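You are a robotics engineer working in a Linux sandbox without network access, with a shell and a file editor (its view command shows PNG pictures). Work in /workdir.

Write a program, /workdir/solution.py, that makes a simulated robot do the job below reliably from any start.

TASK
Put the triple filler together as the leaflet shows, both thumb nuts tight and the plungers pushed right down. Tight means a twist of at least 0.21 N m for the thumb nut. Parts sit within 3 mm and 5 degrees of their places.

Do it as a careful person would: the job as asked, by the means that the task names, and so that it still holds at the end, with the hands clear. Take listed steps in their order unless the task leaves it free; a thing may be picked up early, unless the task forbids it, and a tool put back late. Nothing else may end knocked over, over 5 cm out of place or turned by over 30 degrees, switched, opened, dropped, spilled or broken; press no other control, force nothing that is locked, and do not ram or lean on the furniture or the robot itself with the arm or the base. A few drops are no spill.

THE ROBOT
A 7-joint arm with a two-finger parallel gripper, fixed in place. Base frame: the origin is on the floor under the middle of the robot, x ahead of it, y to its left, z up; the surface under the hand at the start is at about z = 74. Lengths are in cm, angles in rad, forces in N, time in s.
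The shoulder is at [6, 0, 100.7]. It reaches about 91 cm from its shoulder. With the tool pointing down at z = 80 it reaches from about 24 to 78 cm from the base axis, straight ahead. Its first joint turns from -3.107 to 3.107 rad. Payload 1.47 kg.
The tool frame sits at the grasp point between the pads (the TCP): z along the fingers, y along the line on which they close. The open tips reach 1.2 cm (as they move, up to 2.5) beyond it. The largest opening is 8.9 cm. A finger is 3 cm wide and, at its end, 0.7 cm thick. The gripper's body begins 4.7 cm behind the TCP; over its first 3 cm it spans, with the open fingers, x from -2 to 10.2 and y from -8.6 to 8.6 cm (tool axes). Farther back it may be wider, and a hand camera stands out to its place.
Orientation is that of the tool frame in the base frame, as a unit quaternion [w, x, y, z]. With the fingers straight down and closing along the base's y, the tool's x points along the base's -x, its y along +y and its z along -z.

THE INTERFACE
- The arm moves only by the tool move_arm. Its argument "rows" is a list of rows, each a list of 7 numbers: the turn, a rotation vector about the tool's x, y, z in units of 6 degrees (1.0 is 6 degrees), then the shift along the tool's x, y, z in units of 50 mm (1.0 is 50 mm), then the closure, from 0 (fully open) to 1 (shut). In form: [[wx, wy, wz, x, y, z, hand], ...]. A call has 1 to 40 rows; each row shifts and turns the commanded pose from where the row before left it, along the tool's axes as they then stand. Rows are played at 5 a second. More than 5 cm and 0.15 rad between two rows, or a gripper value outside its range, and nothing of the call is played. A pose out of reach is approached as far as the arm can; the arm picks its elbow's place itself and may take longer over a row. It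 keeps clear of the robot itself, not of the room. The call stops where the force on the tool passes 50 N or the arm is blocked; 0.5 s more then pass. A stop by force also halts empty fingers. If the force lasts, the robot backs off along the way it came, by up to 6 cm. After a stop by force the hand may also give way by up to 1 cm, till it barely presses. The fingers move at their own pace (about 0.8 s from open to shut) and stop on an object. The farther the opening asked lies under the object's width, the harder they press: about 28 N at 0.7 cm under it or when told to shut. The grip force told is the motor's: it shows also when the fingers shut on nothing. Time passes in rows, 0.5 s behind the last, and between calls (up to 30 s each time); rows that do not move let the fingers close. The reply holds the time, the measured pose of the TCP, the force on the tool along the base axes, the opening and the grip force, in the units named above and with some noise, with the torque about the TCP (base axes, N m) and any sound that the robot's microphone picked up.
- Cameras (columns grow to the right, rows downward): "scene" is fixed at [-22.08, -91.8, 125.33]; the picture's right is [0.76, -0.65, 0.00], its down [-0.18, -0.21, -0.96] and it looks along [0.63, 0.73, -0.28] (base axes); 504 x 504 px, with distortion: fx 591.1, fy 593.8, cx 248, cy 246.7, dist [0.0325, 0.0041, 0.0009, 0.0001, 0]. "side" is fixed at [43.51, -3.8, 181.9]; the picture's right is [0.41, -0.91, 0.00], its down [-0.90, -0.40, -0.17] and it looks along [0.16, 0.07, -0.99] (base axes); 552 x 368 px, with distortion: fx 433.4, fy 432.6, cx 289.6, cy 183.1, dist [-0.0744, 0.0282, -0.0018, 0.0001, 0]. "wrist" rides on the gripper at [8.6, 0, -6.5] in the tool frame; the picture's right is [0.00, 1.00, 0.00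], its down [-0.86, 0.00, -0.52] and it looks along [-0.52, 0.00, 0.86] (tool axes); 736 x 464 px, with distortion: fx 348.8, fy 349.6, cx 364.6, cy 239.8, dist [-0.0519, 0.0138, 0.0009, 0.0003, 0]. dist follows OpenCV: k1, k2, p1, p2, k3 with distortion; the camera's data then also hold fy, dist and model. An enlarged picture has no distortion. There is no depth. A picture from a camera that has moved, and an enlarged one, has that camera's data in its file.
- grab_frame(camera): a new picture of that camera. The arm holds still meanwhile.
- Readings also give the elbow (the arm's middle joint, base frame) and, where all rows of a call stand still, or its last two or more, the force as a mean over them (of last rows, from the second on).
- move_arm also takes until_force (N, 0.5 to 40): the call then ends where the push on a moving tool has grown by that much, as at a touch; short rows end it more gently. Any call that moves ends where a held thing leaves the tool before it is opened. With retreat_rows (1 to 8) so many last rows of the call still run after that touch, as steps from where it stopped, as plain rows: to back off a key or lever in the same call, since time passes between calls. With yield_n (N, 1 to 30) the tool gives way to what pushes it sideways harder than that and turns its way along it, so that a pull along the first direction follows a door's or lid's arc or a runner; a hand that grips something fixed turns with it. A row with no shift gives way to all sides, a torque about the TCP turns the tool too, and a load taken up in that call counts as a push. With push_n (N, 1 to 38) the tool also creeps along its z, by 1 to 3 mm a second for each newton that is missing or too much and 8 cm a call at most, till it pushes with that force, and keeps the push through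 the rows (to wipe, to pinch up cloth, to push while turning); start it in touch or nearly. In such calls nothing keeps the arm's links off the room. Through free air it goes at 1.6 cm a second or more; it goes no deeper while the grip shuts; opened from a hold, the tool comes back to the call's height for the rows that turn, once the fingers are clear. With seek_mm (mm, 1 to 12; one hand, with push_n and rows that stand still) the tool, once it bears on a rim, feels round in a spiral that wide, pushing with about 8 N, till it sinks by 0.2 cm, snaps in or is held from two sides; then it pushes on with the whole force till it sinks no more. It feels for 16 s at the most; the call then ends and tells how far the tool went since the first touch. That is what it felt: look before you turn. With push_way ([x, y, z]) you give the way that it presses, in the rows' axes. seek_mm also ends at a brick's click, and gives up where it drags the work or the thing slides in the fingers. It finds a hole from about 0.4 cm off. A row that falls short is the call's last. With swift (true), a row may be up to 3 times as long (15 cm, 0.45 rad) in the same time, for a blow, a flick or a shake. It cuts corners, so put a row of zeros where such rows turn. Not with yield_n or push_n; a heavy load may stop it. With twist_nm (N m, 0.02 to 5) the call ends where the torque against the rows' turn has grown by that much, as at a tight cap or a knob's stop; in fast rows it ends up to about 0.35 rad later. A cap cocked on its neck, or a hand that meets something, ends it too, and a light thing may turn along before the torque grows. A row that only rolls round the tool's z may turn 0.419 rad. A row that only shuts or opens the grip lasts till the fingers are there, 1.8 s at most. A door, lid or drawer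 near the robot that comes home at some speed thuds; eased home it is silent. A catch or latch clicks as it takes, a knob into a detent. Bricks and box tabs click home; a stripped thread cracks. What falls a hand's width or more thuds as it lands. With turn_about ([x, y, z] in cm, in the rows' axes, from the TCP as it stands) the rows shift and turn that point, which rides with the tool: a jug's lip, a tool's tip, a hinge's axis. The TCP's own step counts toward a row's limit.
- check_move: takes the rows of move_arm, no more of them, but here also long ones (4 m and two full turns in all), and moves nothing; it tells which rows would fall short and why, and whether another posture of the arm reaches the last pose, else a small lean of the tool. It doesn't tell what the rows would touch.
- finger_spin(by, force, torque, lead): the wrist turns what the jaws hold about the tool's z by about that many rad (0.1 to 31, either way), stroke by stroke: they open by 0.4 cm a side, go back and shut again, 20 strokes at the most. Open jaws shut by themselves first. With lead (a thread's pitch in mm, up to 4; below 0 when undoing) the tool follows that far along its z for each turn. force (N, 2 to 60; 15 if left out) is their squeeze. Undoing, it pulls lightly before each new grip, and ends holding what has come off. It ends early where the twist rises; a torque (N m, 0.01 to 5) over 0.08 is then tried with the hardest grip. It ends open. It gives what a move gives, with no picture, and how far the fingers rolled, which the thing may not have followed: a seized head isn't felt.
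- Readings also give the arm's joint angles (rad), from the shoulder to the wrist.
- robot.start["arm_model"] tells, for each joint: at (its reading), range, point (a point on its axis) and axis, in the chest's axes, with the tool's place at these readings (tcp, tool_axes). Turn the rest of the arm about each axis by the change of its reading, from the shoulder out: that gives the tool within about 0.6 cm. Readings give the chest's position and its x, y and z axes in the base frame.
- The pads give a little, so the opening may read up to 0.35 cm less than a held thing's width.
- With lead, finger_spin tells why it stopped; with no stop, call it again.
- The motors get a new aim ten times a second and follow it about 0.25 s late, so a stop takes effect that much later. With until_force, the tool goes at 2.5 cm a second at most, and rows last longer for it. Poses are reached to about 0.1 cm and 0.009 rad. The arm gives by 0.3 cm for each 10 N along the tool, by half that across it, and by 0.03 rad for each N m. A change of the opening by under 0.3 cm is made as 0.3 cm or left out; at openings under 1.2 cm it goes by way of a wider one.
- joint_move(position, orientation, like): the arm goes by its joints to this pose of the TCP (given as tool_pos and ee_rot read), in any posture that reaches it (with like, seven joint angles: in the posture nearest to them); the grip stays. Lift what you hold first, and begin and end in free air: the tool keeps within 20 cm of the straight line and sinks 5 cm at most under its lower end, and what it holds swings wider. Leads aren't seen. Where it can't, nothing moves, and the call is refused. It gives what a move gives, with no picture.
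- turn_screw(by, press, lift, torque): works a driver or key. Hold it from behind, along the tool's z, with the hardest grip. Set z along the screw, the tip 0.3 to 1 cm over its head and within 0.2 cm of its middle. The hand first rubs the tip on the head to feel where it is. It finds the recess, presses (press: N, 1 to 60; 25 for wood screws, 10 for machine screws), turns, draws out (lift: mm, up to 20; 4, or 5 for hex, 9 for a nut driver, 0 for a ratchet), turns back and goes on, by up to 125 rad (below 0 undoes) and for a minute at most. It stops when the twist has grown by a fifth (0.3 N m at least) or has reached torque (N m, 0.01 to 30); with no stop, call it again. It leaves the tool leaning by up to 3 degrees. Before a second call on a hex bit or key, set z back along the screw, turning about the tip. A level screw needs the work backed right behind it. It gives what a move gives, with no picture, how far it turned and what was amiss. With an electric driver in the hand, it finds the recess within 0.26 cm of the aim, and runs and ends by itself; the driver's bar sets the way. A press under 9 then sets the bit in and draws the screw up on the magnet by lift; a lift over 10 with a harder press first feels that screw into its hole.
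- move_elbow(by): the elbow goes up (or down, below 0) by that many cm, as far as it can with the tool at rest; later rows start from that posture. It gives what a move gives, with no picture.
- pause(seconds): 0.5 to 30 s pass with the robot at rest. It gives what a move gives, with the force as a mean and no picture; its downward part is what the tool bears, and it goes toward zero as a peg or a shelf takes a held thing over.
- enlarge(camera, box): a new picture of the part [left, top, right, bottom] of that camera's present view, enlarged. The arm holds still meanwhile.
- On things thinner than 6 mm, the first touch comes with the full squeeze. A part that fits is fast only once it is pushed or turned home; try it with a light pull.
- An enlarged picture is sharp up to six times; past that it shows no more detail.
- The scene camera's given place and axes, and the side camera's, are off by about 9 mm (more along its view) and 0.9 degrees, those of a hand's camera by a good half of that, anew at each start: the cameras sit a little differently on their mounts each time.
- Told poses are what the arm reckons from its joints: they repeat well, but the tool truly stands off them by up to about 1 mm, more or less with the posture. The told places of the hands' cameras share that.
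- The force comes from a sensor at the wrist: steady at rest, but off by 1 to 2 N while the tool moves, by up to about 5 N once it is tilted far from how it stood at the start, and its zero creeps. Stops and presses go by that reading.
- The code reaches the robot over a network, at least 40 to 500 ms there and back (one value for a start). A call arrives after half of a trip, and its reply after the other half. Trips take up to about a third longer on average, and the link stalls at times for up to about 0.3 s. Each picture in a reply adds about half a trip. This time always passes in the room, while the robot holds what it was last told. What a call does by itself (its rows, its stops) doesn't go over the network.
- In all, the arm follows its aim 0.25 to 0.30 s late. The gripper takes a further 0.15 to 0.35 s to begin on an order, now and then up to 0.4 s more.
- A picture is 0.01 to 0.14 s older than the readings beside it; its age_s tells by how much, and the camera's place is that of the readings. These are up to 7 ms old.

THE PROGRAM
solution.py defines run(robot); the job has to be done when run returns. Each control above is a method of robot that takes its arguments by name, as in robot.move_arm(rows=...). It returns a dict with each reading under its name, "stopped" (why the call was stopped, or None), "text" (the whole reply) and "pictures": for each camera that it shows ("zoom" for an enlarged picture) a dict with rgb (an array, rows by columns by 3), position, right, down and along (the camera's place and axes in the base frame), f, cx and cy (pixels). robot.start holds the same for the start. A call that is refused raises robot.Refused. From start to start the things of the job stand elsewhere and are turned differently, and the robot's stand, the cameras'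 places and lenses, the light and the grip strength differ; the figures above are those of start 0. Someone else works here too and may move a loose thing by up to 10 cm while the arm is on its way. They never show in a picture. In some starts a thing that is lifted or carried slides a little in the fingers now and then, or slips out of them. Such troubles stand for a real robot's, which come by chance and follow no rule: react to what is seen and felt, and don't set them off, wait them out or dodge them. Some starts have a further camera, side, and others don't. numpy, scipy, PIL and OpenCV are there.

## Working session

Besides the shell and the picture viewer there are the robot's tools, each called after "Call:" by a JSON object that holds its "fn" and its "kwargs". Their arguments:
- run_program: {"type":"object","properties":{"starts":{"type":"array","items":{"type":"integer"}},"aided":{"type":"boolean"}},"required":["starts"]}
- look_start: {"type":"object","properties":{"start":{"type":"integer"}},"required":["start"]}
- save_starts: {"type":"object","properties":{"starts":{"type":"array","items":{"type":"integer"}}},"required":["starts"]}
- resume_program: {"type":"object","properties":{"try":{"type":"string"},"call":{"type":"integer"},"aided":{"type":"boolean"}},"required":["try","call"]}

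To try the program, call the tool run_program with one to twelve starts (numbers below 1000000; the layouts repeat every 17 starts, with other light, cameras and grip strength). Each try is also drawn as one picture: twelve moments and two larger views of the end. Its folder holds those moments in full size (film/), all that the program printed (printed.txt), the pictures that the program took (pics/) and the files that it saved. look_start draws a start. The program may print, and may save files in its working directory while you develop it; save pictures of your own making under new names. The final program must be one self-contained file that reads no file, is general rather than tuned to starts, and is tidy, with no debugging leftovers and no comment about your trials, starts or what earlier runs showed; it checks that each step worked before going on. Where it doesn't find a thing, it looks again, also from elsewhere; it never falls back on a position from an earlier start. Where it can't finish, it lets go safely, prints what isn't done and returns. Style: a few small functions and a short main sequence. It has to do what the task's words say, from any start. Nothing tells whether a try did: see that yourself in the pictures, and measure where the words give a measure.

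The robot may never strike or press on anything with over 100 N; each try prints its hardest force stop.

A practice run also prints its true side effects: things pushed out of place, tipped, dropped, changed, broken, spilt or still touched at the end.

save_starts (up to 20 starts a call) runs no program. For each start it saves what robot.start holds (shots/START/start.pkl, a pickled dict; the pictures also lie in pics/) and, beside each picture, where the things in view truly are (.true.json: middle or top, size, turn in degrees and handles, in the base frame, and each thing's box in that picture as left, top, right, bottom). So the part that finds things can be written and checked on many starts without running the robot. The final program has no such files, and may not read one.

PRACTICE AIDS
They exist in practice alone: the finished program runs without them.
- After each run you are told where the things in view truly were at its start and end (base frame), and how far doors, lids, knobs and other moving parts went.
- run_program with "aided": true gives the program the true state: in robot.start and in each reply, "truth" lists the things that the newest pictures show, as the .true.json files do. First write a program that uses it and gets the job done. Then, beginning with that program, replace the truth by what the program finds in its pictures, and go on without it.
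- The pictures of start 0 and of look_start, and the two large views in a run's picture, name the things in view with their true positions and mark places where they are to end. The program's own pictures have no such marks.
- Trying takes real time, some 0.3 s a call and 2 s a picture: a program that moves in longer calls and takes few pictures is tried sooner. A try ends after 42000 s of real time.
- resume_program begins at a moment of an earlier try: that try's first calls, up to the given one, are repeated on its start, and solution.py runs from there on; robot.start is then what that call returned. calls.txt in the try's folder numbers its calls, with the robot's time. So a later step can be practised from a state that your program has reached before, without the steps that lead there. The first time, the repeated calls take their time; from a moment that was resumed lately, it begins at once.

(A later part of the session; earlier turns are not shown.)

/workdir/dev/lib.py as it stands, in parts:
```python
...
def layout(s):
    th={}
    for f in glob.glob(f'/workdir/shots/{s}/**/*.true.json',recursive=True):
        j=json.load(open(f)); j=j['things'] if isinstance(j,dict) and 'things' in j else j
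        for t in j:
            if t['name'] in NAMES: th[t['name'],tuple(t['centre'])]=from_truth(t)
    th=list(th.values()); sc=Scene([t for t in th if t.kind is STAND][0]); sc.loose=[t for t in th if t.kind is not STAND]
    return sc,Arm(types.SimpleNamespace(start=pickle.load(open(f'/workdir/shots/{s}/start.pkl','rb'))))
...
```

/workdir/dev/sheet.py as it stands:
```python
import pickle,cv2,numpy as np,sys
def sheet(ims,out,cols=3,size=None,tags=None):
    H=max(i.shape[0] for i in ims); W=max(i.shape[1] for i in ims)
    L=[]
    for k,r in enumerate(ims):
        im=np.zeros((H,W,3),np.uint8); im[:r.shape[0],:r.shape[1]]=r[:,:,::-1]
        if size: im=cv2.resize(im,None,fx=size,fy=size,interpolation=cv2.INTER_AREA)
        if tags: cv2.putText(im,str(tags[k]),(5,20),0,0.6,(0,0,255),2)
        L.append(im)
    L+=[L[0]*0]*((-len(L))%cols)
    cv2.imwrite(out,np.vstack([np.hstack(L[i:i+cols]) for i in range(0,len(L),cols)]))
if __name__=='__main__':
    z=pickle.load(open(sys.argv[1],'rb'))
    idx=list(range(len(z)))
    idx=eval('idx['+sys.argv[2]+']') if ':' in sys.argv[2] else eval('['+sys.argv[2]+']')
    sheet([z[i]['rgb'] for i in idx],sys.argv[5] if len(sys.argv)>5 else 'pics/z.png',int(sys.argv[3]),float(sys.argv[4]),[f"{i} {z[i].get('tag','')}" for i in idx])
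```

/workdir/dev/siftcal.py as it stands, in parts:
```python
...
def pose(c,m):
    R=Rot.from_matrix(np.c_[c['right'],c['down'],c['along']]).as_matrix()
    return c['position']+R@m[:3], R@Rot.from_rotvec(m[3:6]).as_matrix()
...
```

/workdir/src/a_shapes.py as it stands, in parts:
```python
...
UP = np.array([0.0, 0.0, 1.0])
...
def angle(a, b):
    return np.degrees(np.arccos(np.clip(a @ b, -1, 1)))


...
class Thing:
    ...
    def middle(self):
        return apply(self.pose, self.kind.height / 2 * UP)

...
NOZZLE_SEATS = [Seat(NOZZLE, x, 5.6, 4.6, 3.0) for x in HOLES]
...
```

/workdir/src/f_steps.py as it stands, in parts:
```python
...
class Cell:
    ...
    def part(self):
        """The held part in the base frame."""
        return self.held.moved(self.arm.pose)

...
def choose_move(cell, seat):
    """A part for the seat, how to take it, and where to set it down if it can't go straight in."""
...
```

View /workdir/runs/038_start120/film.png

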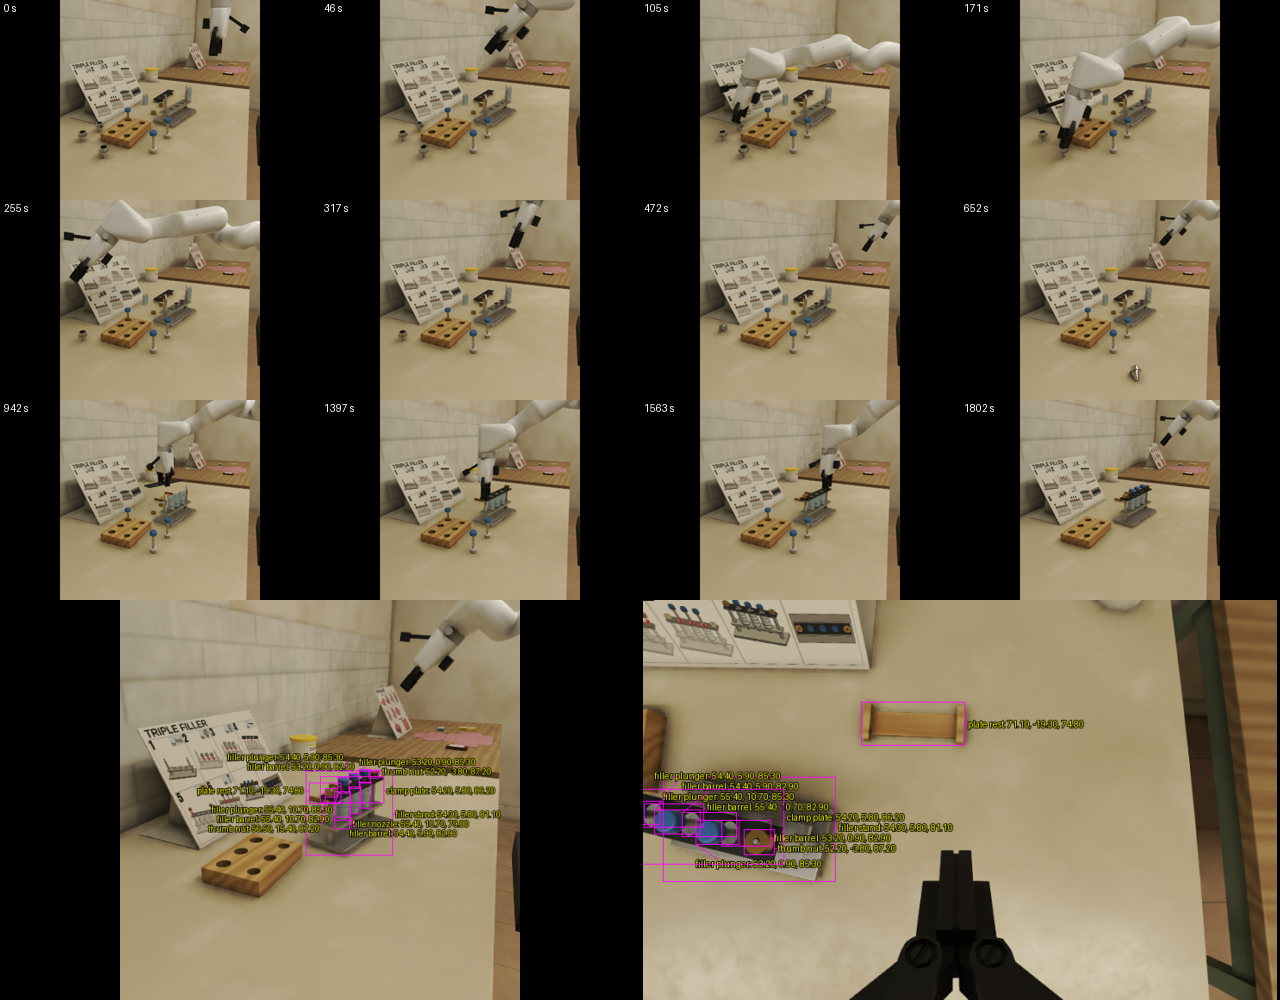

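```bash
cd /workdir && sed -n 86,260p runs/038_start120/calls.txt | tr '\n' ';' ; echo; cat dev/u.py; cat dev/mc.py | head -60; cat dev/build.sh
```

```text
86 230.0 s move_arm;87 232.9 s joint_move;88 241.1 s move_arm;89 242.5 s pause;90 242.8 s enlarge;91 244.3 s move_arm;92 246.9 s move_arm;93 249.1 s move_arm;94 250.6 s move_arm;95 254.8 s move_arm;96 257.6 s joint_move;97 258.9 s pause;98 259.2 s enlarge;99 259.7 s enlarge;100 260.1 s enlarge;101 260.6 s enlarge;102 262.9 s joint_move;103 264.2 s pause;104 264.7 s enlarge;105 265.2 s enlarge;106 265.7 s enlarge;107 266.1 s enlarge;108 268.5 s joint_move;109 269.8 s pause;110 270.1 s enlarge;111 270.5 s enlarge;112 270.9 s enlarge;113 271.4 s enlarge;114 280.2 s move_arm;115 281.3 s move_arm;116 284.6 s joint_move;117 293.7 s move_arm;118 294.7 s move_arm;119 296.0 s pause;120 296.3 s enlarge;121 297.9 s move_arm;122 300.6 s move_arm;123 302.7 s move_arm;124 304.3 s move_arm;125 308.5 s move_arm;126 311.0 s joint_move;127 312.3 s pause;128 312.6 s enlarge;129 313.1 s enlarge;130 313.5 s enlarge;131 314.0 s enlarge;132 316.8 s joint_move;133 318.1 s pause;134 318.4 s enlarge;135 318.9 s enlarge;136 319.4 s enlarge;137 319.8 s enlarge;138 322.0 s joint_move;139 323.3 s pause;140 323.6 s enlarge;141 324.1 s enlarge;142 324.6 s enlarge;143 325.0 s enlarge;144 355.6 s move_arm;145 356.6 s move_arm;146 360.1 s joint_move;147 369.1 s move_arm;148 370.4 s pause;149 370.8 s enlarge;150 372.2 s move_arm;151 374.8 s move_arm;152 376.2 s move_arm;153 377.9 s move_arm;154 382.0 s move_arm;155 384.0 s joint_move;156 385.5 s pause;157 385.8 s enlarge;158 386.2 s enlarge;159 386.7 s enlarge;160 387.2 s enlarge;161 389.7 s joint_move;162 391.0 s pause;163 391.3 s enlarge;164 391.9 s enlarge;165 392.3 s enlarge;166 392.8 s enlarge;167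 394.7 s joint_move;168 396.0 s pause;169 396.3 s enlarge;170 396.7 s enlarge;171 397.2 s enlarge;172 397.7 s enlarge;173 407.2 s move_arm;174 408.2 s move_arm;175 410.6 s joint_move;176 418.8 s move_arm;177 420.1 s pause;178 420.5 s enlarge;179 424.3 s move_arm;180 427.3 s joint_move;181 428.6 s pause;182 428.9 s enlarge;183 429.4 s enlarge;184 429.9 s enlarge;185 430.3 s enlarge;186 432.8 s joint_move;187 434.1 s pause;188 434.4 s enlarge;189 434.8 s enlarge;190 435.3 s enlarge;191 435.8 s enlarge;192 438.0 s joint_move;193 439.3 s pause;194 439.6 s enlarge;195 440.1 s enlarge;196 440.5 s enlarge;197 441.0 s enlarge;198 472.1 s move_arm;199 473.9 s joint_move;200 475.2 s pause;201 475.5 s enlarge;202 476.0 s enlarge;203 476.5 s enlarge;204 477.0 s enlarge;205 479.6 s joint_move;206 481.0 s pause;207 481.3 s enlarge;208 481.8 s enlarge;209 482.3 s enlarge;210 482.8 s enlarge;211 484.9 s joint_move;212 486.2 s pause;213 486.6 s enlarge;214 487.1 s enlarge;215 487.5 s enlarge;216 488.0 s enlarge;217 516.4 s move_arm;218 517.4 s move_arm;219 520.0 s joint_move;220 528.8 s move_arm;221 530.1 s pause;222 530.4 s enlarge;223 531.7 s move_arm;224 534.6 s move_arm;225 536.8 s move_arm;226 538.1 s pause;227 538.4 s enlarge;228 557.4 s move_arm;229 565.3 s move_arm;230 566.4 s move_arm;231 569.3 s move_arm;232 571.1 s move_arm;233 573.3 s move_arm;234 579.1 s move_arm;235 583.1 s move_arm;236 585.6 s joint_move;237 594.6 s move_arm;238 595.6 s move_arm;239 596.9 s pause;240 597.3 s enlarge;241 601.4 s move_arm;242 604.0 s joint_move;243 606.5 s joint_move;244 607.8 s pause;245 608.1 s enlarge;246 608.6 s enlarge;247 609.1 s enlarge;248 609.6 s enlarge;249 611.9 s joint_move;250 613.2 s pause;251 613.5 s enlarge;252 613.9 s enlarge;253 614.4 s enlarge;254 614.9 s enlarge;255 617.4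 s joint_move;256 618.7 s pause;257 619.0 s enlarge;258 619.4 s enlarge;259 619.9 s enlarge;260 620.4 s enlarge;
# u.py run calls cols scale : pictures of an unlogged run by call number
import sys,glob,os,cv2
sys.path.insert(0,'/workdir/dev')
from sheet import sheet
def pics(run):
    ns=[int(l.split()[0]) for l in open(f'/workdir/runs/{run}/calls.txt') if 'enlarge' in l]
    fs=sorted(glob.glob(f'/workdir/runs/{run}/pics/*_zoom.png'),key=lambda n:int(os.path.basename(n).split('_')[0]))
    return dict(zip(ns,fs))
if __name__=='__main__':
    P=pics(sys.argv[1]); ns=eval('['+sys.argv[2]+']')
    sheet([cv2.imread(P[n])[:,:,::-1] for n in ns],'/workdir/pics/z.png',int(sys.argv[3]),float(sys.argv[4]),ns)
from lib import *
LEAF={0:(94.2,1,-91),1:(91.1,9,-92)}
def sample(seed):
    rng=np.random.default_rng(seed); s=int(rng.integers(17)); sc,arm=layout(s)
    if not sc.all_of(LEAFLET): sc.loose.append(from_truth({'name':'leaflet','centre':[94.2,sc.stand.middle[1],0],'yaw':-90}))
    if not sc.all_of(PLATE_REST): p=sc.all_of(PLATE)[0]; sc.loose.append(resting(PLATE_REST,*p.middle[:2],74,p.heading))
    i=int(rng.integers(12))
    for seat in SEATS[:i+1]:
        part=min(sc.all_of(seat.kind),key=lambda p:norm(p.middle-sc.stand.middle)); sc.loose.remove(part)
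        if seat is not SEATS[i]: sc.seated[seat]=seat.home
    k=seat.kind; obst=KDTree(sc.obstacles())
    while True:
        u=rng.random(); xy=(part.middle*(1-u)+u*sc.part_at(seat,0).middle)[:2]+rng.normal(0,6,2)
        lean=rng.choice([l for l in k.rests if not (k in (NOZZLE,PLUNGER) and l==0)])
        on=(abs(apply(inv(sc.stand.pose),(*xy,74))[:2])<(11.7,5.2)).all()
        t=resting(k,*xy,74+1.2*on,rng.uniform(0,360),lean)
        if not any(o.kind.contains(apply(inv(o.pose),t.surface+.05*UP)).any() for o in sc.things) and t.middle[0]<84: break
    sc.loose.append(t); return s,sc,arm,seat,t
def play(seed,verbose=False):
    s,sc,arm,seat,t=sample(seed); cell=types.SimpleNamespace(scene=sc,arm=arm); out=[]; t0=time.time()
    desc='%d L%d %s x%g at %s on stand %s l%.0f h%.0f'%(seed,s,t.kind.name,seat.x,t.middle.round(1),apply(inv(sc.stand.pose),t.middle)[:2].round(1),t.lean,wrap(t.heading-sc.stand.heading))
    # other parts of the kind go first
    for other in [o for o in sc.all_of(seat.kind) if o is not t]:
        sc.loose.remove(other); sc.seated[seat]=seat.home; seat=SEATS[SEATS.index(seat)+1]
    for n in range(6):
        try: part,hold,tool,stop=choose_move(cell,seat)
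        except Setback: return 'FAIL-noplan %s %s %.0fs'%(desc,out,time.time()-t0)
        if not stop: return 'ok %s %s %.0fs'%(desc,out,time.time()-t0)
        sc.loose.remove(part); cell.hold=hold; cell.held=part
        part=Thing(part.kind,goal_for(cell,stop)); part.pose=shift(z=74-part.surface[:,2].min())@part.pose; sc.loose.append(part)
        out.append('%s%s l%.0f'%('' if hold.is_firm else 'R',part.middle[:2].round(),part.lean))
    return 'FAIL-loop %s %s %.0fs'%(desc,out,time.time()-t0)
if __name__=='__main__':
    for seed in eval(sys.argv[1]): print(play(seed),flush=True)
#!/bin/bash
cd /workdir; if [ "$1" = final ]; then cat src/[a-z]_*.py > solution.py; else cat src/[a-z]_*.py dev/harness.py > solution.py; fi; python3 -c "exec(open('solution.py').read())"; wc -l solution.py
```

```bash
cd /workdir && export OMP_NUM_THREADS=1 OPENBLAS_NUM_THREADS=1 && python3 dev/u.py 038_start120 90,120,149,178,222,227,240 4 0.5; cat dev/lib.py | head -70; cat dev/harness.py
```

```text
import pickle,json,time,types,sys,glob
sys.path.insert(0,'/workdir/dev')
from sheet import sheet
import os
exec(''.join(open(f).read() for f in sorted(glob.glob('/workdir/src/[a-z]_*.py'))))
exec(open('/workdir/dev/harness.py').read().split('_LOG=[]')[0])
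np.set_printoptions(precision=2,suppress=True,linewidth=200)
def tool_of(p):
    T=np.eye(4); T[:3,3],T[:3,:3]=p['tool']; return T
def view_of(p,mount=np.eye(4)):
    v=View(p,mount,tool_of(p),p['width']); v.rgb=p['rgb']; return v
def things_of(p): return [from_truth(t) for t in p['truth'] if t['name'] in NAMES]
class Pic(dict):
    def __missing__(s,k):
        if k=='rgb': return cv2.imread(s['file'])[:,:,::-1].copy()
        raise KeyError(k)
def load(run):
    f=sorted(glob.glob(f'/workdir/runs/{run}/log.pkl'))[-1]; z=pickle.load(open(f,'rb'))
    fs=sorted(glob.glob(f[:-7]+'pics/*_zoom.png'),key=lambda n:int(os.path.basename(n).split('_')[0]))
    return [Pic(p,file=n) for p,n in zip(z,fs)] if 'rgb' not in z[0] else z
def draw(v,things,others=(),k=1,mask=True,col=(255,0,0)):
    im=cv2.resize(v.rgb,None,fx=k,fy=k,interpolation=cv2.INTER_CUBIC)
    if mask:
        cs,_=cv2.findContours(cv2.resize(v.free,None,fx=k,fy=k),cv2.RETR_LIST,cv2.CHAIN_APPROX_NONE); cv2.drawContours(im,cs,-1,(0,160,0),1)
    for t in things:
        P,_,th=v.outline(t,others)
        for q,h in zip(v.project(P),th):
            if abs(q).max()<5000: cv2.circle(im,tuple(np.int32(((q+.5)*k-.5)*16)),16,(255,0,255) if h else col,-1,cv2.LINE_AA,4)
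    return im
SHORT={k.name[-6:].strip():k for k in NAMES.values()}
TH=r'([a-z ]{6})\[([-\d., e]+)\] l([-\d.]+) h([-\d.]+)'
def parse_things(line):
    out=[]
    for n,m,l,h in re.findall(TH,line):
        k=SHORT[n.strip()]; out.append(Thing(k,shift(*eval(m))@turn(z=float(h))@turn(y=float(l))@shift(z=-k.height/2)))
    return out
def events(run):
    """(line, last picture, seated dict)"""
    z=load(run); pic=None; seated={}; lastidx=-1
    for line in open(f'/workdir/runs/{run}/log.txt'):
        m=re.search(r' pic(\d+)',line)
        if m: pic=int(m[1])
        if line[0]=='#':
            yield line,z,pic,dict(seated)
            m=re.match(r'# (check_seat|screw)\s+seat\((.{6}) (\S+)\).*?->\s+(\S+)',line)
            if m:
                seat=[s for s in SEATS if s.kind is SHORT[m[2].strip()] and s.x==float(m[3])][0]
                if m[1]=='screw': seated[seat]=seat.home
                elif m[4]=='None': seated.pop(seat,None)
                else: seated[seat]=float(m[4])
def layout(s):
    th={}
    for f in glob.glob(f'/workdir/shots/{s}/**/*.true.json',recursive=True):
        j=json.load(open(f)); j=j['things'] if isinstance(j,dict) and 'things' in j else j
        for t in j:
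            if t['name'] in NAMES: th[t['name'],tuple(t['centre'])]=from_truth(t)
    th=list(th.values()); sc=Scene([t for t in th if t.kind is STAND][0]); sc.loose=[t for t in th if t.kind is not STAND]
    return sc,Arm(types.SimpleNamespace(start=pickle.load(open(f'/workdir/shots/{s}/start.pkl','rb'))))
def state(run,call):
    """scene (true things, as of the last pictures before that call) and arm"""
    s=int(run.split('start')[1]); sc,arm=layout(s%17); z=load(run); S={}
    for line,z,pic,seated in events(run):
        if pic is not None and z[pic]['n']>call: break
        S=seated
        if line.startswith('# find_stand'): sc.stand=parse_things(line.split('->')[1])[0]
    sc.seated=S; zs=[p for p in z if p['n']<=call]; th=[]
    for p in zs[::-1][:16]:
        for t in things_of(p):
            if t.kind is not STAND and not any(o.kind is t.kind and norm(o.middle-t.middle)<1.5 for o in th+sc.filler()) and sum(o.kind is t.kind for o in th+sc.filler())<t.kind.count: th.append(t)
    sc.loose=th; arm.joints=np.array(zs[-1]['read']['joint angles']); arm.pose=arm.aim=tool_of(zs[-1])


# ---- development harness
import pickle as _pickle, time as _time, traceback as _tb
NAMES={'filler stand':STAND,'filler nozzle':NOZZLE,'filler barrel':BARREL,'filler plunger':PLUNGER,'clamp plate':PLATE,'thumb nut':NUT,'filler rack':RACK,'plate rest':PLATE_REST,'leaflet':LEAFLET}
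def from_truth(t):
    k=NAMES[t['name']]; x,y,_=t['centre']
    if k is LEAFLET: return Thing(k,shift(x,y,74)@turn(z=t['yaw']+90)@shift(-9.7)@turn(y=30))
    return resting(k,x,y,t['foot_top_z'][0],t['yaw'],t['tilt'])
_LOG=[]; _PICS=[]; DROPS=0
def note(*a):
    _LOG.append('# '+' '.join(str(np.round(x,2)) if isinstance(x,(float,np.ndarray)) else str(x) for x in a))
class Spy:
    STD=('time','tool_pos','ee_rot','contact_force','ft_torque','gripper_width','grasp_force','joint angles','elbow','chest position','chest axes',"joints allow a turn about the tool's z of")
    def __init__(s,r): s._r=r; s.start=r.start; s.Refused=r.Refused; s.n=0; s.last=r.start; s.fresh=False; s.rng=np.random.default_rng()
    def inject(s,name,k):
        if not DROPS or name!='move_arm': return None
        rows=k['rows']
        if rows[0][6]<1: s.fresh=True
        if rows[0][6]==1 and len(rows)>10 and k.get('until_force')==TOUCH and s.last['gripper_width']>1.5 and s.fresh:
            s.fresh=False
            if s.rng.random()<DROPS:
                j=int(s.rng.integers(3,len(rows)-1)); s._r.move_arm(rows=rows[:j],until_force=TOUCH); s.n+=2
                s._r.move_arm(rows=[[0.]*6+[max(0,1-(s.last['gripper_width']+.8)/8.9)]]*3)
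                r=dict(s._r.move_arm(rows=[[0.]*6+[1.]])); r['stopped']='injected drop'; r['text']+='\ninjected drop in row %d'%j; return r
    def __getattr__(s,name):
        def call(**k):
            brief={a:(len(b) if a=='rows' else np.round(b,2).tolist() if not isinstance(b,str) else b) for a,b in k.items() if a not in ('like','orientation','push_way','position')}
            try: r=s.inject(name,k) or getattr(s._r,name)(**k)
            except Exception as e:
                _LOG.append(f'{s.n} {name} {brief} REFUSED {e}'); raise
            s.n+=1
            line=f'{s.n} {name} {brief}'
            if 'tool_pos' in r and name not in ('grab_frame',):
                s.last=r
                line+=f" t{r['time']} p{r['tool_pos']} F{r['contact_force']} T{r['ft_torque']} w{r['gripper_width']} g{r['grasp_force']} "+' | '.join(l for l in r['text'].split('\n') if l.split(':')[0] not in s.STD)
            for c,p in r.get('pictures',{}).items():
                if c=='zoom':
                    p=dict(p); del p['rgb']; p.update(n=s.n,truth=r.get('truth'),read={q:s.last[q] for q in ('tool_pos','ee_rot','gripper_width','joint angles','contact_force')},tag=str(s.n))
                    p['tool']=(np.array(s.last['tool_pos']),Rotation.from_quat(np.roll(s.last['ee_rot'],-1)).as_matrix()); p['width']=s.last['gripper_width']
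                    line+=f' pic{len(_PICS)}'; _PICS.append(p)
            _LOG.append(line)
            return r
        return call
_run=run
def run(robot):
    t0=_time.process_time()
    try: _run(Spy(robot))
    except Exception: print(_tb.format_exc()[-900:])
    finally:
        open('log.txt','w').write('\n'.join(_LOG)+'\n'); _pickle.dump(_PICS,open('log.pkl','wb'))
        print('cpu %.0f s, %d pics, %d MB'%(_time.process_time()-t0,len(_PICS),__import__('resource').getrusage(0).ru_maxrss/1000))
def _fmt(x):
    if isinstance(x,Thing): return '%s%s l%.1f h%.1f'%(x.kind.name[-6:],np.round(x.middle,2).tolist(),x.lean,x.heading)
    if isinstance(x,Seat): return 'seat(%s %g)'%(x.kind.name[-6:],x.x)
    if isinstance(x,Hold): return 'hold(c%.1f l%.0f%s)'%(x.cost,angle(x.pose[:3,2],-UP),'' if x.is_firm else ' rough')
    if isinstance(x,np.ndarray) and x.shape==(4,4): return str(np.round(to_terms(x),1).tolist())
    if isinstance(x,tuple): return ' '.join(map(_fmt,x))
    if isinstance(x,(bool,int,np.bool_)): return str(x)
    if isinstance(x,(float,np.floating)): return '%.2f'%x
    return ''
def _trace(owner,name,after=None,before=False):
    f=owner[name] if isinstance(owner,dict) else getattr(owner,name)
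    def g(*a,**k):
        if before: note('>>>',name,_fmt(a))
        try: r=f(*a,**k)
        except Setback as e: note('!!!',name,e,after(*a) if after else ''); raise
        if not before or r is not None: note(name,_fmt(a),'->',_fmt(r),after(*a) if after else '')
        return r
    owner.__setitem__(name,g) if isinstance(owner,dict) else setattr(owner,name,g)
_FITS=[]; _fit=fit
def fit(*a,**k):
    r=_fit(*a,**k); _FITS.append(r); del _FITS[:-6]; return r
def _last(n): return lambda *a:'fits '+' '.join('%.2f'%(q/t.kind.plain) for t,q in _FITS[-n:] if t.kind.name==_FITS[-1][0].kind.name)
_G=globals()
for _n in ('pick','insert','set_down','screw','draw_nearer'): _trace(_G,_n,before=True)
_trace(_G,'as_held',_last(5)); _trace(Cell,'look_again',_last(4))
_trace(Scene,'find_stand',_last(5))
_trace(Scene,'check_seat',lambda s,seat,*a:'%s foot %.2f off %.2f lean %.1f %s'%(s.seated.get(seat),_FITS[-1][0].foot,norm((_FITS[-1][0].middle-s.part_at(seat,0).middle)[:2]),_FITS[-1][0].lean,_last(1)()))
_admit=Scene.admit; _Q={}
def _adm(s,found,*a):
    _Q.update({id(t):l for l,t in found}); return _admit(s,found,*a)
Scene.admit=_adm
_trace(Scene,'take_stock',lambda s,*a:'; '.join('%s %d,%d,%.1f l%d q%.2f'%(t.kind.name[-4:],*t.middle[:2].round(),t.foot,t.lean,_Q.get(id(t),-1)) for t in s.loose)+' LACKS '+','.join(k.name for k in NAMES.values() if s.lacks(k)))
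_shoot=Camera.shoot
def _sh(s,*b):
    r=_shoot(s,*b)
    for p in _PICS[-len(b):]: p['mount']=s.mount
    return r
Camera.shoot=_sh
```

View /workdir/pics/z.png

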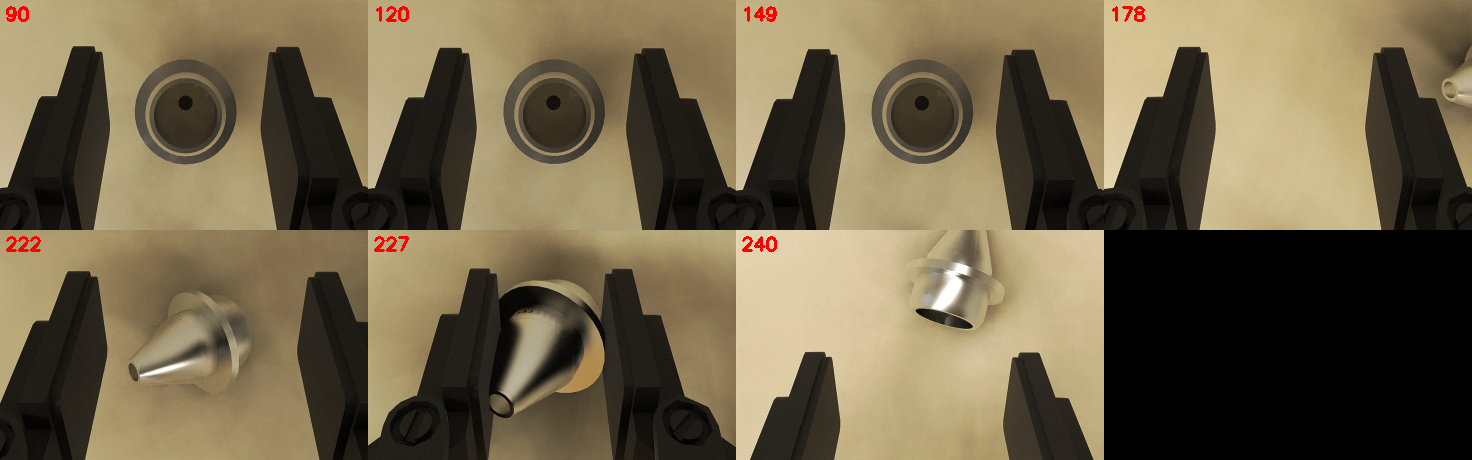

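```bash
cd /workdir/dev && export OMP_NUM_THREADS=1 OPENBLAS_NUM_THREADS=1 && cat > t_neck.py <<'E'
from lib import *
for s in range(17):
    sc,arm=layout(s); cell=types.SimpleNamespace(scene=sc,arm=arm); out=[]
    for seat in NOZZLE_SEATS:
        try: part,hold,tool,stop=choose_move(cell,seat)
        except Setback as e: out.append(str(e)); break
        out.append('%s w%.1f o%.1f l%.0f c%.1f %s'%(part.middle[:2].round(),hold.width,hold.opening,angle(hold.pose[:3,2],-UP),hold.cost,'STOP' if stop else ''))
        sc.loose.remove(part); sc.seated[seat]=seat.home
    print(s,out,flush=True)
E
python3 t_neck.py; grep -l "" ../runs/*/printed.txt | wc -l; grep -c "missed" ../runs/0[23]*/printed.txt | grep -v ":0"
```

```text
0 ['[66. -0.] w3.6 o5.1 l0 c0.0 ', '[66. 12.] w3.6 o5.1 l0 c0.0 ', '[78. 22.] w3.6 o5.1 l10 c0.0 ']
1 ['[79. 35.] w3.6 o5.1 l20 c0.0 ', '[65. 49.] w3.6 o5.1 l20 c0.5 ', '[79. 44.] w3.6 o5.1 l40 c1.4 ']
2 ['[49.  5.] w3.6 o5.1 l0 c0.0 ', '[48. 13.] w3.6 o5.1 l0 c0.0 ', '[82. 39.] w2.7 o4.2 l40 c2.4 ']
3 ['[52.  8.] w3.6 o5.1 l0 c0.0 ', '[76. 14.] w3.6 o5.1 l10 c0.0 ', '[49. 19.] w3.6 o5.1 l0 c0.0 ']
4 ['[72. 16.] w3.6 o5.1 l0 c0.0 ', '[73.  9.] w3.6 o5.1 l0 c0.0 ', '[78. 30.] w3.6 o5.1 l20 c1.4 ']
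5 ['[64. -1.] w3.6 o5.1 l0 c0.0 ', '[76. 11.] w3.6 o5.1 l0 c0.0 ', '[82. 25.] w3.6 o5.1 l20 c0.5 ']
6 ['[51. 18.] w3.6 o5.1 l0 c0.0 ', '[82. 26.] w3.6 o5.1 l20 c0.5 ', '[52. 35.] w3.6 o5.1 l130 c1.4 STOP']
7 ['[49.  8.] w3.6 o5.1 l0 c0.0 ', '[78.  2.] w3.6 o5.1 l10 c0.0 ', '[78. 12.] w3.6 o5.1 l10 c0.0 ']
8 ['[65.  0.] w3.6 o5.1 l0 c0.0 ', '[ 74. -10.] w3.6 o5.1 l0 c0.0 ', '[80. 10.] w3.6 o5.1 l10 c0.0 ']
9 ['[50. 16.] w3.6 o5.1 l0 c0.0 ', '[59. 22.] w3.6 o5.1 l0 c0.0 ', '[48. 29.] w3.6 o5.1 l0 c0.0 ']
10 ['[70.  6.] w3.6 o5.1 l0 c0.0 ', '[83. 23.] w3.6 o5.1 l20 c0.5 ', '[77. 38.] w3.6 o5.1 l20 c0.5 ']
11 ['[66. 16.] w3.6 o5.1 l10 c0.0 ', '[42. 12.] w3.6 o5.1 l0 c0.0 ', '[82. 32.] w3.6 o5.1 l30 c1.4 ']
12 ['[52.  3.] w3.6 o5.1 l0 c0.0 ', '[79. 15.] w3.6 o5.1 l10 c0.0 ', '[52. 30.] w3.6 o5.1 l0 c0.0 ']
13 ['[56. 14.] w3.6 o5.1 l0 c0.0 ', '[57. 31.] w3.6 o5.1 l0 c0.0 ', '[86. 17.] w3.6 o5.1 l30 c1.4 ']
14 ['[45. 12.] w3.6 o5.1 l0 c0.0 ', '[46. 27.] w3.6 o5.1 l0 c0.0 ', '[86. 22.] w3.6 o5.1 l30 c1.4 ']
15 ['[59. -1.] w3.6 o5.1 l0 c0.0 ', '[77.  2.] w3.6 o5.1 l0 c0.0 ', '[53. 17.] w3.6 o5.1 l0 c0.0 ']
16 ['[66. -1.] w3.6 o5.1 l0 c0.0 ', '[79.  9.] w3.6 o5.1 l10 c0.0 ', '[57. 42.] w3.6 o5.1 l0 c0.0 ']
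120
../runs/038_start120/printed.txt:3
```

```bash
cd /workdir && ls runs/038_start120/pics | head -8; cat runs/038_start120/pics/$(ls runs/038_start120/pics | grep json | grep zoom | head -1); for r in runs/03[3-7]*; do echo $r $(ls $r/pics 2>/dev/null | wc -l); done; cat src/c_vision.py
```

```text
000_scene.json
000_scene.png
000_side.json
000_side.png
000_wrist.json
000_wrist.png
001_wrist.json
001_wrist.png
{"position": [52.08, 26.05, 119.98], "right": [0.0034, -1.0, 0.0033], "down": [-0.9932, -0.0038, -0.1165], "along": [0.1164, -0.0029, -0.9932], "f": 330.2, "cx": 364.9, "cy": 238.9, "age_s": 0.036}runs/033_start46 0
runs/033_start48 0
runs/033_start52 0
runs/033_start53 0
runs/033_start54 0
runs/033_start55 0
runs/033_start57 0
runs/033_start58 0
runs/033_start59 0
runs/033_start60 0
runs/034_start102 0
runs/034_start103 0
runs/034_start104 0
runs/034_start105 0
runs/034_start106 0
runs/034_start107 0
runs/034_start108 0
runs/034_start109 0
runs/034_start110 0
runs/035_start106 0
runs/035_start107 0
runs/035_start110 0
runs/036_start107 0
runs/037_start107 98
# ---------------------------------------------------------------- matching shapes to pictures

# How far a fit may be expected to move a pose: along x, y, z (cm) and about x, y, z (degrees).
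LEVEL = (1, 1, 0, 0, 0, 10)
LOOSE = (1, 1, 1, 10, 10, 10)
FIXED = (0, 0, 0, 0, 0, 0)
MOUNT_ERROR = (.6, .6, .6, .6, .6, .6)
OPPONENTS = np.float32([[1 / 3, 1 / 3, 1 / 3], [.7, 0, -.7], [-.35, .7, -.35]])


def in_steps(blur):
    """The nearest of a few widths, so that blurred pictures can be used again."""
    return 1.5 ** int(np.clip(round(np.log(blur) / np.log(1.5)), 1, 7))


def told_pose(picture):
    return np.r_[np.transpose([picture[key] for key in ('right', 'down', 'along', 'position')]), [[0, 0, 0, 1]]]


class View:
    """An undistorted picture of the wrist camera; mount is the camera's true pose in its told frame."""

    def __init__(self, picture, mount, tool, width):
        self.pose = told_pose(picture) @ mount
        self.f, self.centre = picture['f'], np.array([picture['cx'], picture['cy']])
        self.rgb = np.uint8(picture['rgb'])
        self.free = np.pad(np.ones(np.subtract(self.rgb.shape[:2], 6), np.uint8), 3)
        for (low, high), side in product(hand_boxes(width)[:4], (-1, 1)):
            corners = grid(*zip(low - 0.1, high + (0.2, 0.3, 0.1))) * (1, side, 1)
            cv2.fillConvexPoly(self.free, cv2.convexHull(np.int32(self.project(apply(tool, corners)))), 0)

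    def project(self, points):
        local = apply(inv(self.pose), points)
        return self.centre + self.f * local[..., :2] / np.maximum(local[..., 2:], 0.5)

    def scale(self, point):
        """Pixels to a cm at that point."""
        return self.f / max(apply(inv(self.pose), point)[2], 0.5)

    def pick(self, image, pixels):
        column, row = np.moveaxis(np.clip(pixels + 0.5, 0, np.subtract(image.shape[1::-1], 1)).astype(int), -1, 0)
        return image[row, column]

    def shows(self, points):
        return self.pick(self.free, self.project(points)) > 0

    def colours(self):
        return cv2.transform(cv2.LUT(self.rgb, np.log(np.arange(256, dtype=np.float32) + 30)), OPPONENTS)

    @lru_cache(10)
    def smoothed(self, blur):
        return cv2.GaussianBlur(self.colours(), (0, 0), blur)

    @lru_cache(20)
    def grain(self, blur):
        """Each pixel's edge direction as a complex number with the angle doubled; soft shadows count little."""
        square = 0
        for colour in cv2.split(self.colours()):
            sharp, soft = (cv2.GaussianBlur(colour, (0, 0), blur * share) for share in (0.35, 1))
            down, right = np.gradient(sharp - 0.9 * soft)
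            square += (right + 1j * down) ** 2
        real, imaginary, size = (cv2.GaussianBlur(np.float32(part), (0, 0), blur * 0.45)
                                 for part in (square.real, square.imag, abs(square)))
        faint = 5 * np.quantile(size, 0.3) + (0.015 / blur) ** 2 + 0.1 * cv2.GaussianBlur(size, (0, 0), blur * 3)
        return np.complex64((real + 1j * imaginary) / (size + faint))

    def is_blank(self, points, radius):
        """Which points are seen to have next to no edges round them."""
        shown = self.shows(points)
        if not shown.any():
            return shown
        scale = self.scale(points[shown].mean(axis=0))
        busy = (abs(self.grain(in_steps(0.2 * scale))) > 0.3) | (self.free == 0)
        share = cv2.blur(np.float32(busy), (int(1.4 * radius * scale) + 1,) * 2)
        return shown & (self.pick(share, self.project(points)) < 0.03)

    def outline(self, thing, others=(), coarse=False):
        """The edges of a thing that no other hides: points, their tangents, and which are thin lines."""
        eye = self.pose[:3, 3]
        cell = 2 ** round(np.log2(norm(eye - thing.middle) / (6 if coarse else 40)))
        edges = thing.kind.outline(tuple((apply(inv(thing.pose), eye) // cell + 0.5) * cell), coarse)
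        points = apply(thing.pose, edges[:, :3])
        seen = np.ones(len(points), bool)
        for other in others:
            aside = norm(np.cross(other.middle - eye, unit(thing.middle - eye)))
            if other is not thing and aside < other.kind.radius + thing.kind.radius:
                seen &= ~other.kind.hides(apply(inv(other.pose), points), apply(inv(other.pose), eye))
        return points[seen], edges[seen, 3:6] @ thing.pose[:3, :3].T, edges[seen, 6] > 0

    def strike_out(self, thing):
        """Masks the outline of a thing, and all of the leaflet, so that its edges aren't taken for those of another."""
        if self.shows(thing.surface).any():
            points, tangents, _ = self.outline(thing)
            dashes = np.int32(self.project(points[:, None] + tangents[:, None] * [[-0.25], [0.25]]) + 0.5)
            cv2.polylines(self.free, dashes, False, 0, 2)
            if thing.kind is LEAFLET:
                cv2.fillConvexPoly(self.free, cv2.convexHull(np.vstack(dashes)), 0)

    def normals(self, points, tangents):
        return unit((self.project(points + 0.01 * tangents) - self.project(points)) @ [[0, 1], [-1, 0]])

    def agreement(self, thing, offsets, tolerance, others=()):
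        """For each offset of the thing: the outline's points that edges bear out, and those in sight, as shares."""
        points, tangents, _ = self.outline(thing, others, coarse=True)
        expected = np.complex64(self.normals(points, tangents) @ [1, -1j]) ** 2
        lens = np.array([[self.f, 0, self.centre[0] + 0.5], [0, self.f, self.centre[1] + 0.5], [0, 0, 1]]) @ self.pose[:3, :3].T
        u, v, depth = np.float32(lens @ (points - self.pose[:3, 3]).T)[:, None] + np.float32(lens @ offsets.T)[..., None]
        (rows, columns), depth = self.free.shape, np.maximum(depth, 0.5)
        index = np.clip(v / depth, 0, rows - 1).astype(int) * columns + np.clip(u / depth, 0, columns - 1).astype(int)
        grain = self.grain(in_steps(tolerance * self.scale(thing.middle) / 1.5))
        free = self.free.take(index)
        return np.array([((grain.take(index) * free) @ expected).real, free.sum(axis=1)]) / max(len(points), 1)

    def matches(self, thing, others, reach):
        """Edges near the outline: rows of point (thing's frame), normal of the edge's plane of sight, weight."""
        points, tangents, thin = self.outline(thing, others)
        pixels, normals = self.project(points), self.normals(points, tangents)
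        span = max(2.5, reach * self.scale(thing.middle))
        steps = np.linspace(-span, span, 21)
        blur = in_steps(span / 3.3) / 2.1
        image = self.smoothed(blur)

        def sample(across, along=0.0):
            spots = pixels[:, None] + normals[:, None] * (steps[:, None] + across) + along * normals[:, None, ::-1] * (1, -1)
            return cv2.remap(image, np.float32(spots), None, cv2.INTER_LINEAR, borderMode=cv2.BORDER_REPLICATE)

        if len(points) == 0:
            return np.zeros((0, 7))
        before, here, after = sample(-blur), sample(0), sample(blur)
        strength = np.where(thin[:, None], 2 * (before + after - 2 * here)[..., 0], norm(after - before, axis=2))
        askew = norm(sample(0, blur) - sample(0, -blur), axis=2)[:, 1:-1]
        left, middle, right = strength[:, :-2], strength[:, 1:-1], strength[:, 2:]
        plain = np.maximum(middle - 2 * askew, 0) * (middle > left) * (middle >= right)
        plain = plain / (plain + 0.03)
        best = np.arange(len(points)), (plain * np.exp(-2 * (steps[1:-1] / span) ** 2)).argmax(axis=1)
        peak = (left - right)[best] / np.minimum(2 * (left + right - 2 * middle)[best], -1e-6)
        found = pixels + normals * (steps[1:-1][best[1]] + np.clip(peak, -1, 1) * span / 10)[:, None]
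        planes = np.c_[normals, -((found - self.centre) * normals).sum(axis=1) / self.f]
        clear = np.all([self.pick(self.free, found + side * normals) for side in (-3, 0, 3)], axis=0)
        return np.c_[apply(inv(thing.pose), points), planes, plain[best]][clear]


class Camera:
    """The wrist camera."""

    def __init__(self, arm):
        picture = arm.call('grab_frame', camera='wrist')['pictures']['wrist']
        self.arm, self.mount, self.on_tool = arm, np.eye(4), inv(arm.pose) @ told_pose(picture)
        self.f, self.centre = picture['f'], np.array([picture['cx'], picture['cy']])
        self.size = np.array(picture['rgb'].shape[1::-1])

    def shoot(self, *boxes):
        """Views of parts of the picture, whose corners are given as shares of its size."""
        self.arm.call('pause', seconds=0.5)
        replies = [self.arm.call('enlarge', camera='wrist', box=(np.clip(box, 0, 1) * self.size).ravel().tolist())
                   for box in boxes]
        return [View(reply['pictures']['zoom'], self.mount, self.arm.pose, self.arm.width) for reply in replies]

    def wide(self):
        return self.shoot([(0, 0), (1, 1)])

    def quarters(self):
        return self.shoot(*([corner, corner + 0.52] for corner in grid((0, 0.48), (0, 0.48))))

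    def close_up(self, thing, margin):
        local = apply(inv(self.arm.pose @ self.on_tool @ self.mount), thing.surface)
        reach = [(local[:, :2] + side * margin) / np.maximum(local[:, 2:], 1) for side in (-1, 1)]
        shares = np.clip((self.centre + self.f * np.vstack(reach)) / self.size, 0, 1)
        return self.shoot([shares.min(axis=0) - 0.03, shares.max(axis=0) + 0.03])


def adjust(thing, sightings, spreads, freedom, axes=np.eye(4), mount_freedom=FIXED):
    """Moves the thing, and turns the camera in its mount, till the outline lies on the (view, matches) given."""
    freedom, total = np.r_[freedom, mount_freedom], np.zeros(12)
    pivot = shift(*thing.middle - axes[:3, 3]) @ axes
    for spread in spreads:
        pose = pivot @ pose_of(total[:3], total[3:6]) @ inv(pivot) @ thing.pose
        mount = pose_of(total[6:9], total[9:])
        normal, gradient = np.eye(12), total / (freedom + 1e-9)
        for view, matches in sightings:
            camera, planes = view.pose @ mount, matches[:, 3:6]
            seen, about = apply(inv(camera) @ pose, matches[:, :3]), apply(inv(pivot) @ pose, matches[:, :3])
            ways = planes @ (inv(pivot) @ camera)[:3, :3].T
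            slopes = np.c_[ways, np.radians(np.cross(about, ways)), -planes, -np.radians(np.cross(seen, planes))] * freedom
            misses = (planes * seen).sum(axis=1)
            weights = matches[:, 6] / (1 + (misses / spread) ** 2) ** 2 / (2 * spreads[-1]) ** 2
            normal += slopes.T * weights @ slopes
            gradient += slopes.T * weights @ misses
        total -= freedom * np.linalg.solve(normal, gradient)
    return pivot @ pose_of(total[:3], total[3:6]) @ inv(pivot) @ thing.pose, pose_of(total[6:9], total[9:])


def fit(thing, views, others=(), freedom=LEVEL, axes=np.eye(4), reaches=(.4, .3, .2, .12, .08), in_sight=0.7):
    """A copy of the thing that lies on the edges near it, and the share of its outline that they bear out."""
    others = [other for other in others if other is not thing]
    views = [view for view in views if view.shows(thing.surface).any()] or views[:1]
    for reach in reaches:
        sightings = [(view, view.matches(thing, others, reach)) for view in views]
        thing = Thing(thing.kind, adjust(thing, sightings, np.geomspace(2 * reach, reach / 2, 4), freedom, axes)[0])
    support = [matches[:, 6] / (1 + ((apply(inv(view.pose) @ thing.pose, matches[:, :3]) * matches[:, 3:6]).sum(axis=1)
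                                     / max(0.06, 1 / view.scale(thing.middle))) ** 4) for view, matches in sightings]
    return thing, np.hstack(support).sum() / max(len(np.hstack(support)), in_sight * len(thing.kind.outline()))


def best_offset(thing, views, offsets, tolerance, others=()):
    """The thing shifted by the offset that agrees best with the views: (agreement, thing)."""
    views = [view for view in views if view.shows(thing.middle + offsets).any()] or views[:1]
    borne_out, in_sight = sum(view.agreement(thing, offsets, tolerance, others) for view in views)
    scores = borne_out / np.maximum(in_sight + 0.1, 0.8)
    return scores.max(), thing.moved(shift(*offsets[scores.argmax()]))


def scan(kind, views, spots, tolerance, leans=(0,), headings=(), others=()):
    """The likeliest ways for a thing to lie on the spots, the best first: (agreement, thing)."""
    found = []
    spots = spots[~np.any([view.is_blank(spots + min(kind.height / 2, 2) * UP, min(kind.radius, 6)) for view in views], axis=0)]
    patches = np.unique(spots // (tolerance * 24, tolerance * 24, 0.1), axis=0, return_inverse=True)[1]
    for patch, lean in product(range(patches.max() + 1 if len(spots) else 0), leans):
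        here = spots[patches == patch]
        all_round = np.arange(0, 360 if kind.is_round and not kind.reversible else 180, 100 * tolerance / kind.radius)
        for heading in headings or ([0] if kind.is_round and lean % 180 == 0 else all_round):
            thing = resting(kind, *here.mean(axis=0), heading, lean)
            found.append(best_offset(thing, views, here - here.mean(axis=0), tolerance, others))
    return sorted(found, key=lambda pair: -pair[0])


def calibrate(stand, views):
    """Finds how the camera truly sits on its mount from views of the stand: (the stand's pose, mount)."""
    sightings = []
    for view in views:
        around = grid(spaced(-2.4, 2.4, 0.2), spaced(-2.4, 2.4, 0.2), (-1, 0, 1))
        seen, support = fit(best_offset(stand, [view], around, 0.25)[1], [view], freedom=LOOSE)
        if support > 0.4 and view.shows(seen.surface).mean() > 0.6:
            sightings.append((view, view.matches(seen, (), 0.08)))
    return adjust(stand, sightings, np.geomspace(3, 0.06, 10), LEVEL, mount_freedom=MOUNT_ERROR)
```

```bash
cd /workdir && sed -n 205,232p runs/034_start107/calls.txt | tr '\n' ';'; echo; cat runs/035_start107/printed.txt | head -40; tail -30 runs/035_start107/solution.py; ls runs/035_start107; cat dev/ed.py; grep -n "width" src/a_shapes.py src/e_plan.py src/f_steps.py | grep -i "grip"
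```

```text
205 465.8 s move_arm;206 466.9 s move_arm;207 468.3 s pause;208 468.6 s enlarge;209 469.9 s move_arm;210 472.8 s move_arm;211 475.1 s move_arm;212 476.4 s pause;213 476.8 s enlarge;214 492.7 s move_arm;215 511.7 s move_arm;216 512.8 s move_arm;217 514.1 s pause;218 514.5 s enlarge;219 516.0 s pause;220 516.4 s enlarge;221 517.9 s move_arm;222 519.9 s move_arm;223 521.4 s move_arm;224 523.7 s move_arm;225 525.1 s pause;226 525.4 s enlarge;227 528.8 s move_arm;228 531.7 s joint_move;229 533.0 s pause;230 533.5 s enlarge;231 534.0 s enlarge;232 534.6 s enlarge;
The filler is assembled.
cpu 82 s, 97 pics, 286 MB
    return ''
def _trace(owner,name,after=None,before=False):
    f=owner[name] if isinstance(owner,dict) else getattr(owner,name)
    def g(*a,**k):
        if before: note('>>>',name,_fmt(a))
        try: r=f(*a,**k)
        except Setback as e: note('!!!',name,e,after(*a) if after else ''); raise
        if not before or r is not None: note(name,_fmt(a),'->',_fmt(r),after(*a) if after else '')
        return r
    owner.__setitem__(name,g) if isinstance(owner,dict) else setattr(owner,name,g)
_FITS=[]; _fit=fit
def fit(*a,**k):
    r=_fit(*a,**k); _FITS.append(r); del _FITS[:-6]; return r
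def _last(n): return lambda *a:'fits '+' '.join('%.2f'%(q/t.kind.plain) for t,q in _FITS[-n:] if t.kind.name==_FITS[-1][0].kind.name)
_G=globals()
for _n in ('pick','insert','set_down','screw','draw_nearer'): _trace(_G,_n,before=True)
_trace(_G,'as_held',_last(5)); _trace(Cell,'look_again',_last(4))
_trace(Scene,'find_stand',_last(5))
_trace(Scene,'check_seat',lambda s,seat,*a:'%s foot %.2f off %.2f lean %.1f %s'%(s.seated.get(seat),_FITS[-1][0].foot,norm((_FITS[-1][0].middle-s.part_at(seat,0).middle)[:2]),_FITS[-1][0].lean,_last(1)()))
_admit=Scene.admit; _Q={}
def _adm(s,found,*a):
    _Q.update({id(t):l for l,t in found}); return _admit(s,found,*a)
Scene.admit=_adm
_trace(Scene,'take_stock',lambda s,*a:'; '.join('%s %d,%d,%.1f l%d q%.2f'%(t.kind.name[-4:],*t.middle[:2].round(),t.foot,t.lean,_Q.get(id(t),-1)) for t in s.loose)+' LACKS '+','.join(k.name for k in NAMES.values() if s.lacks(k)))
_shoot=Camera.shoot
def _sh(s,*b):
    r=_shoot(s,*b)
    for p in _PICS[-len(b):]: p['mount']=s.mount
    return r
Camera.shoot=_sh
calls.txt
film.png
log.pkl
log.txt
printed.txt
solution.py
def sub(p,*pairs):
    s=open(p).read()
    for a,b in pairs:
        assert s.count(a)==1,(p,a,s.count(a))
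        s=s.replace(a,b)
    open(p,'w').write(s)
def cut(p,a,b,new):
    s=open(p).read(); i=s.index(a); j=s.index(b,i) if b else len(s)
    open(p,'w').write(s[:i]+new+s[j:])
src/a_shapes.py:193:    grips: tuple = ()           # (x, z, width) where the pads may hold it, the best first
src/e_plan.py:110:    for (rank, (x, z, width)), lean, (across, depth) in product(enumerate(kind.grips), range(-170, 181, 10), pad_spots):
src/f_steps.py:293:    *_, width = NUT.grips[0]
```

```bash
cd /workdir && cat > solution.py <<'E'
import numpy as np
from scipy.spatial.transform import Rotation
def show(robot,tag):
    p=robot.pause(seconds=0.5); r=robot.grab_frame(camera='wrist')
    print(tag,p['tool_pos'],p['ee_rot'],p['contact_force'],p['gripper_width'],[(t['centre'],t['tilt'],t['foot_top_z']) for t in r['truth'] if 'nozzle' in t['name'] or 'stand' in t['name']])
def run(robot):
    print(robot.start['text'])
    r=robot.move_arm(rows=[[0.]*6+[1-5.1/8.9]])
    print([(t['centre'],t['tilt'],t['foot_top_z']) for t in robot.start.get('truth',[]) if 'nozzle' in t['name'] or 'stand' in t['name']])
    show(robot,'opened')
    robot.enlarge(camera='wrist',box=[250,100,480,330])
E
```

```text
(no output)
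```

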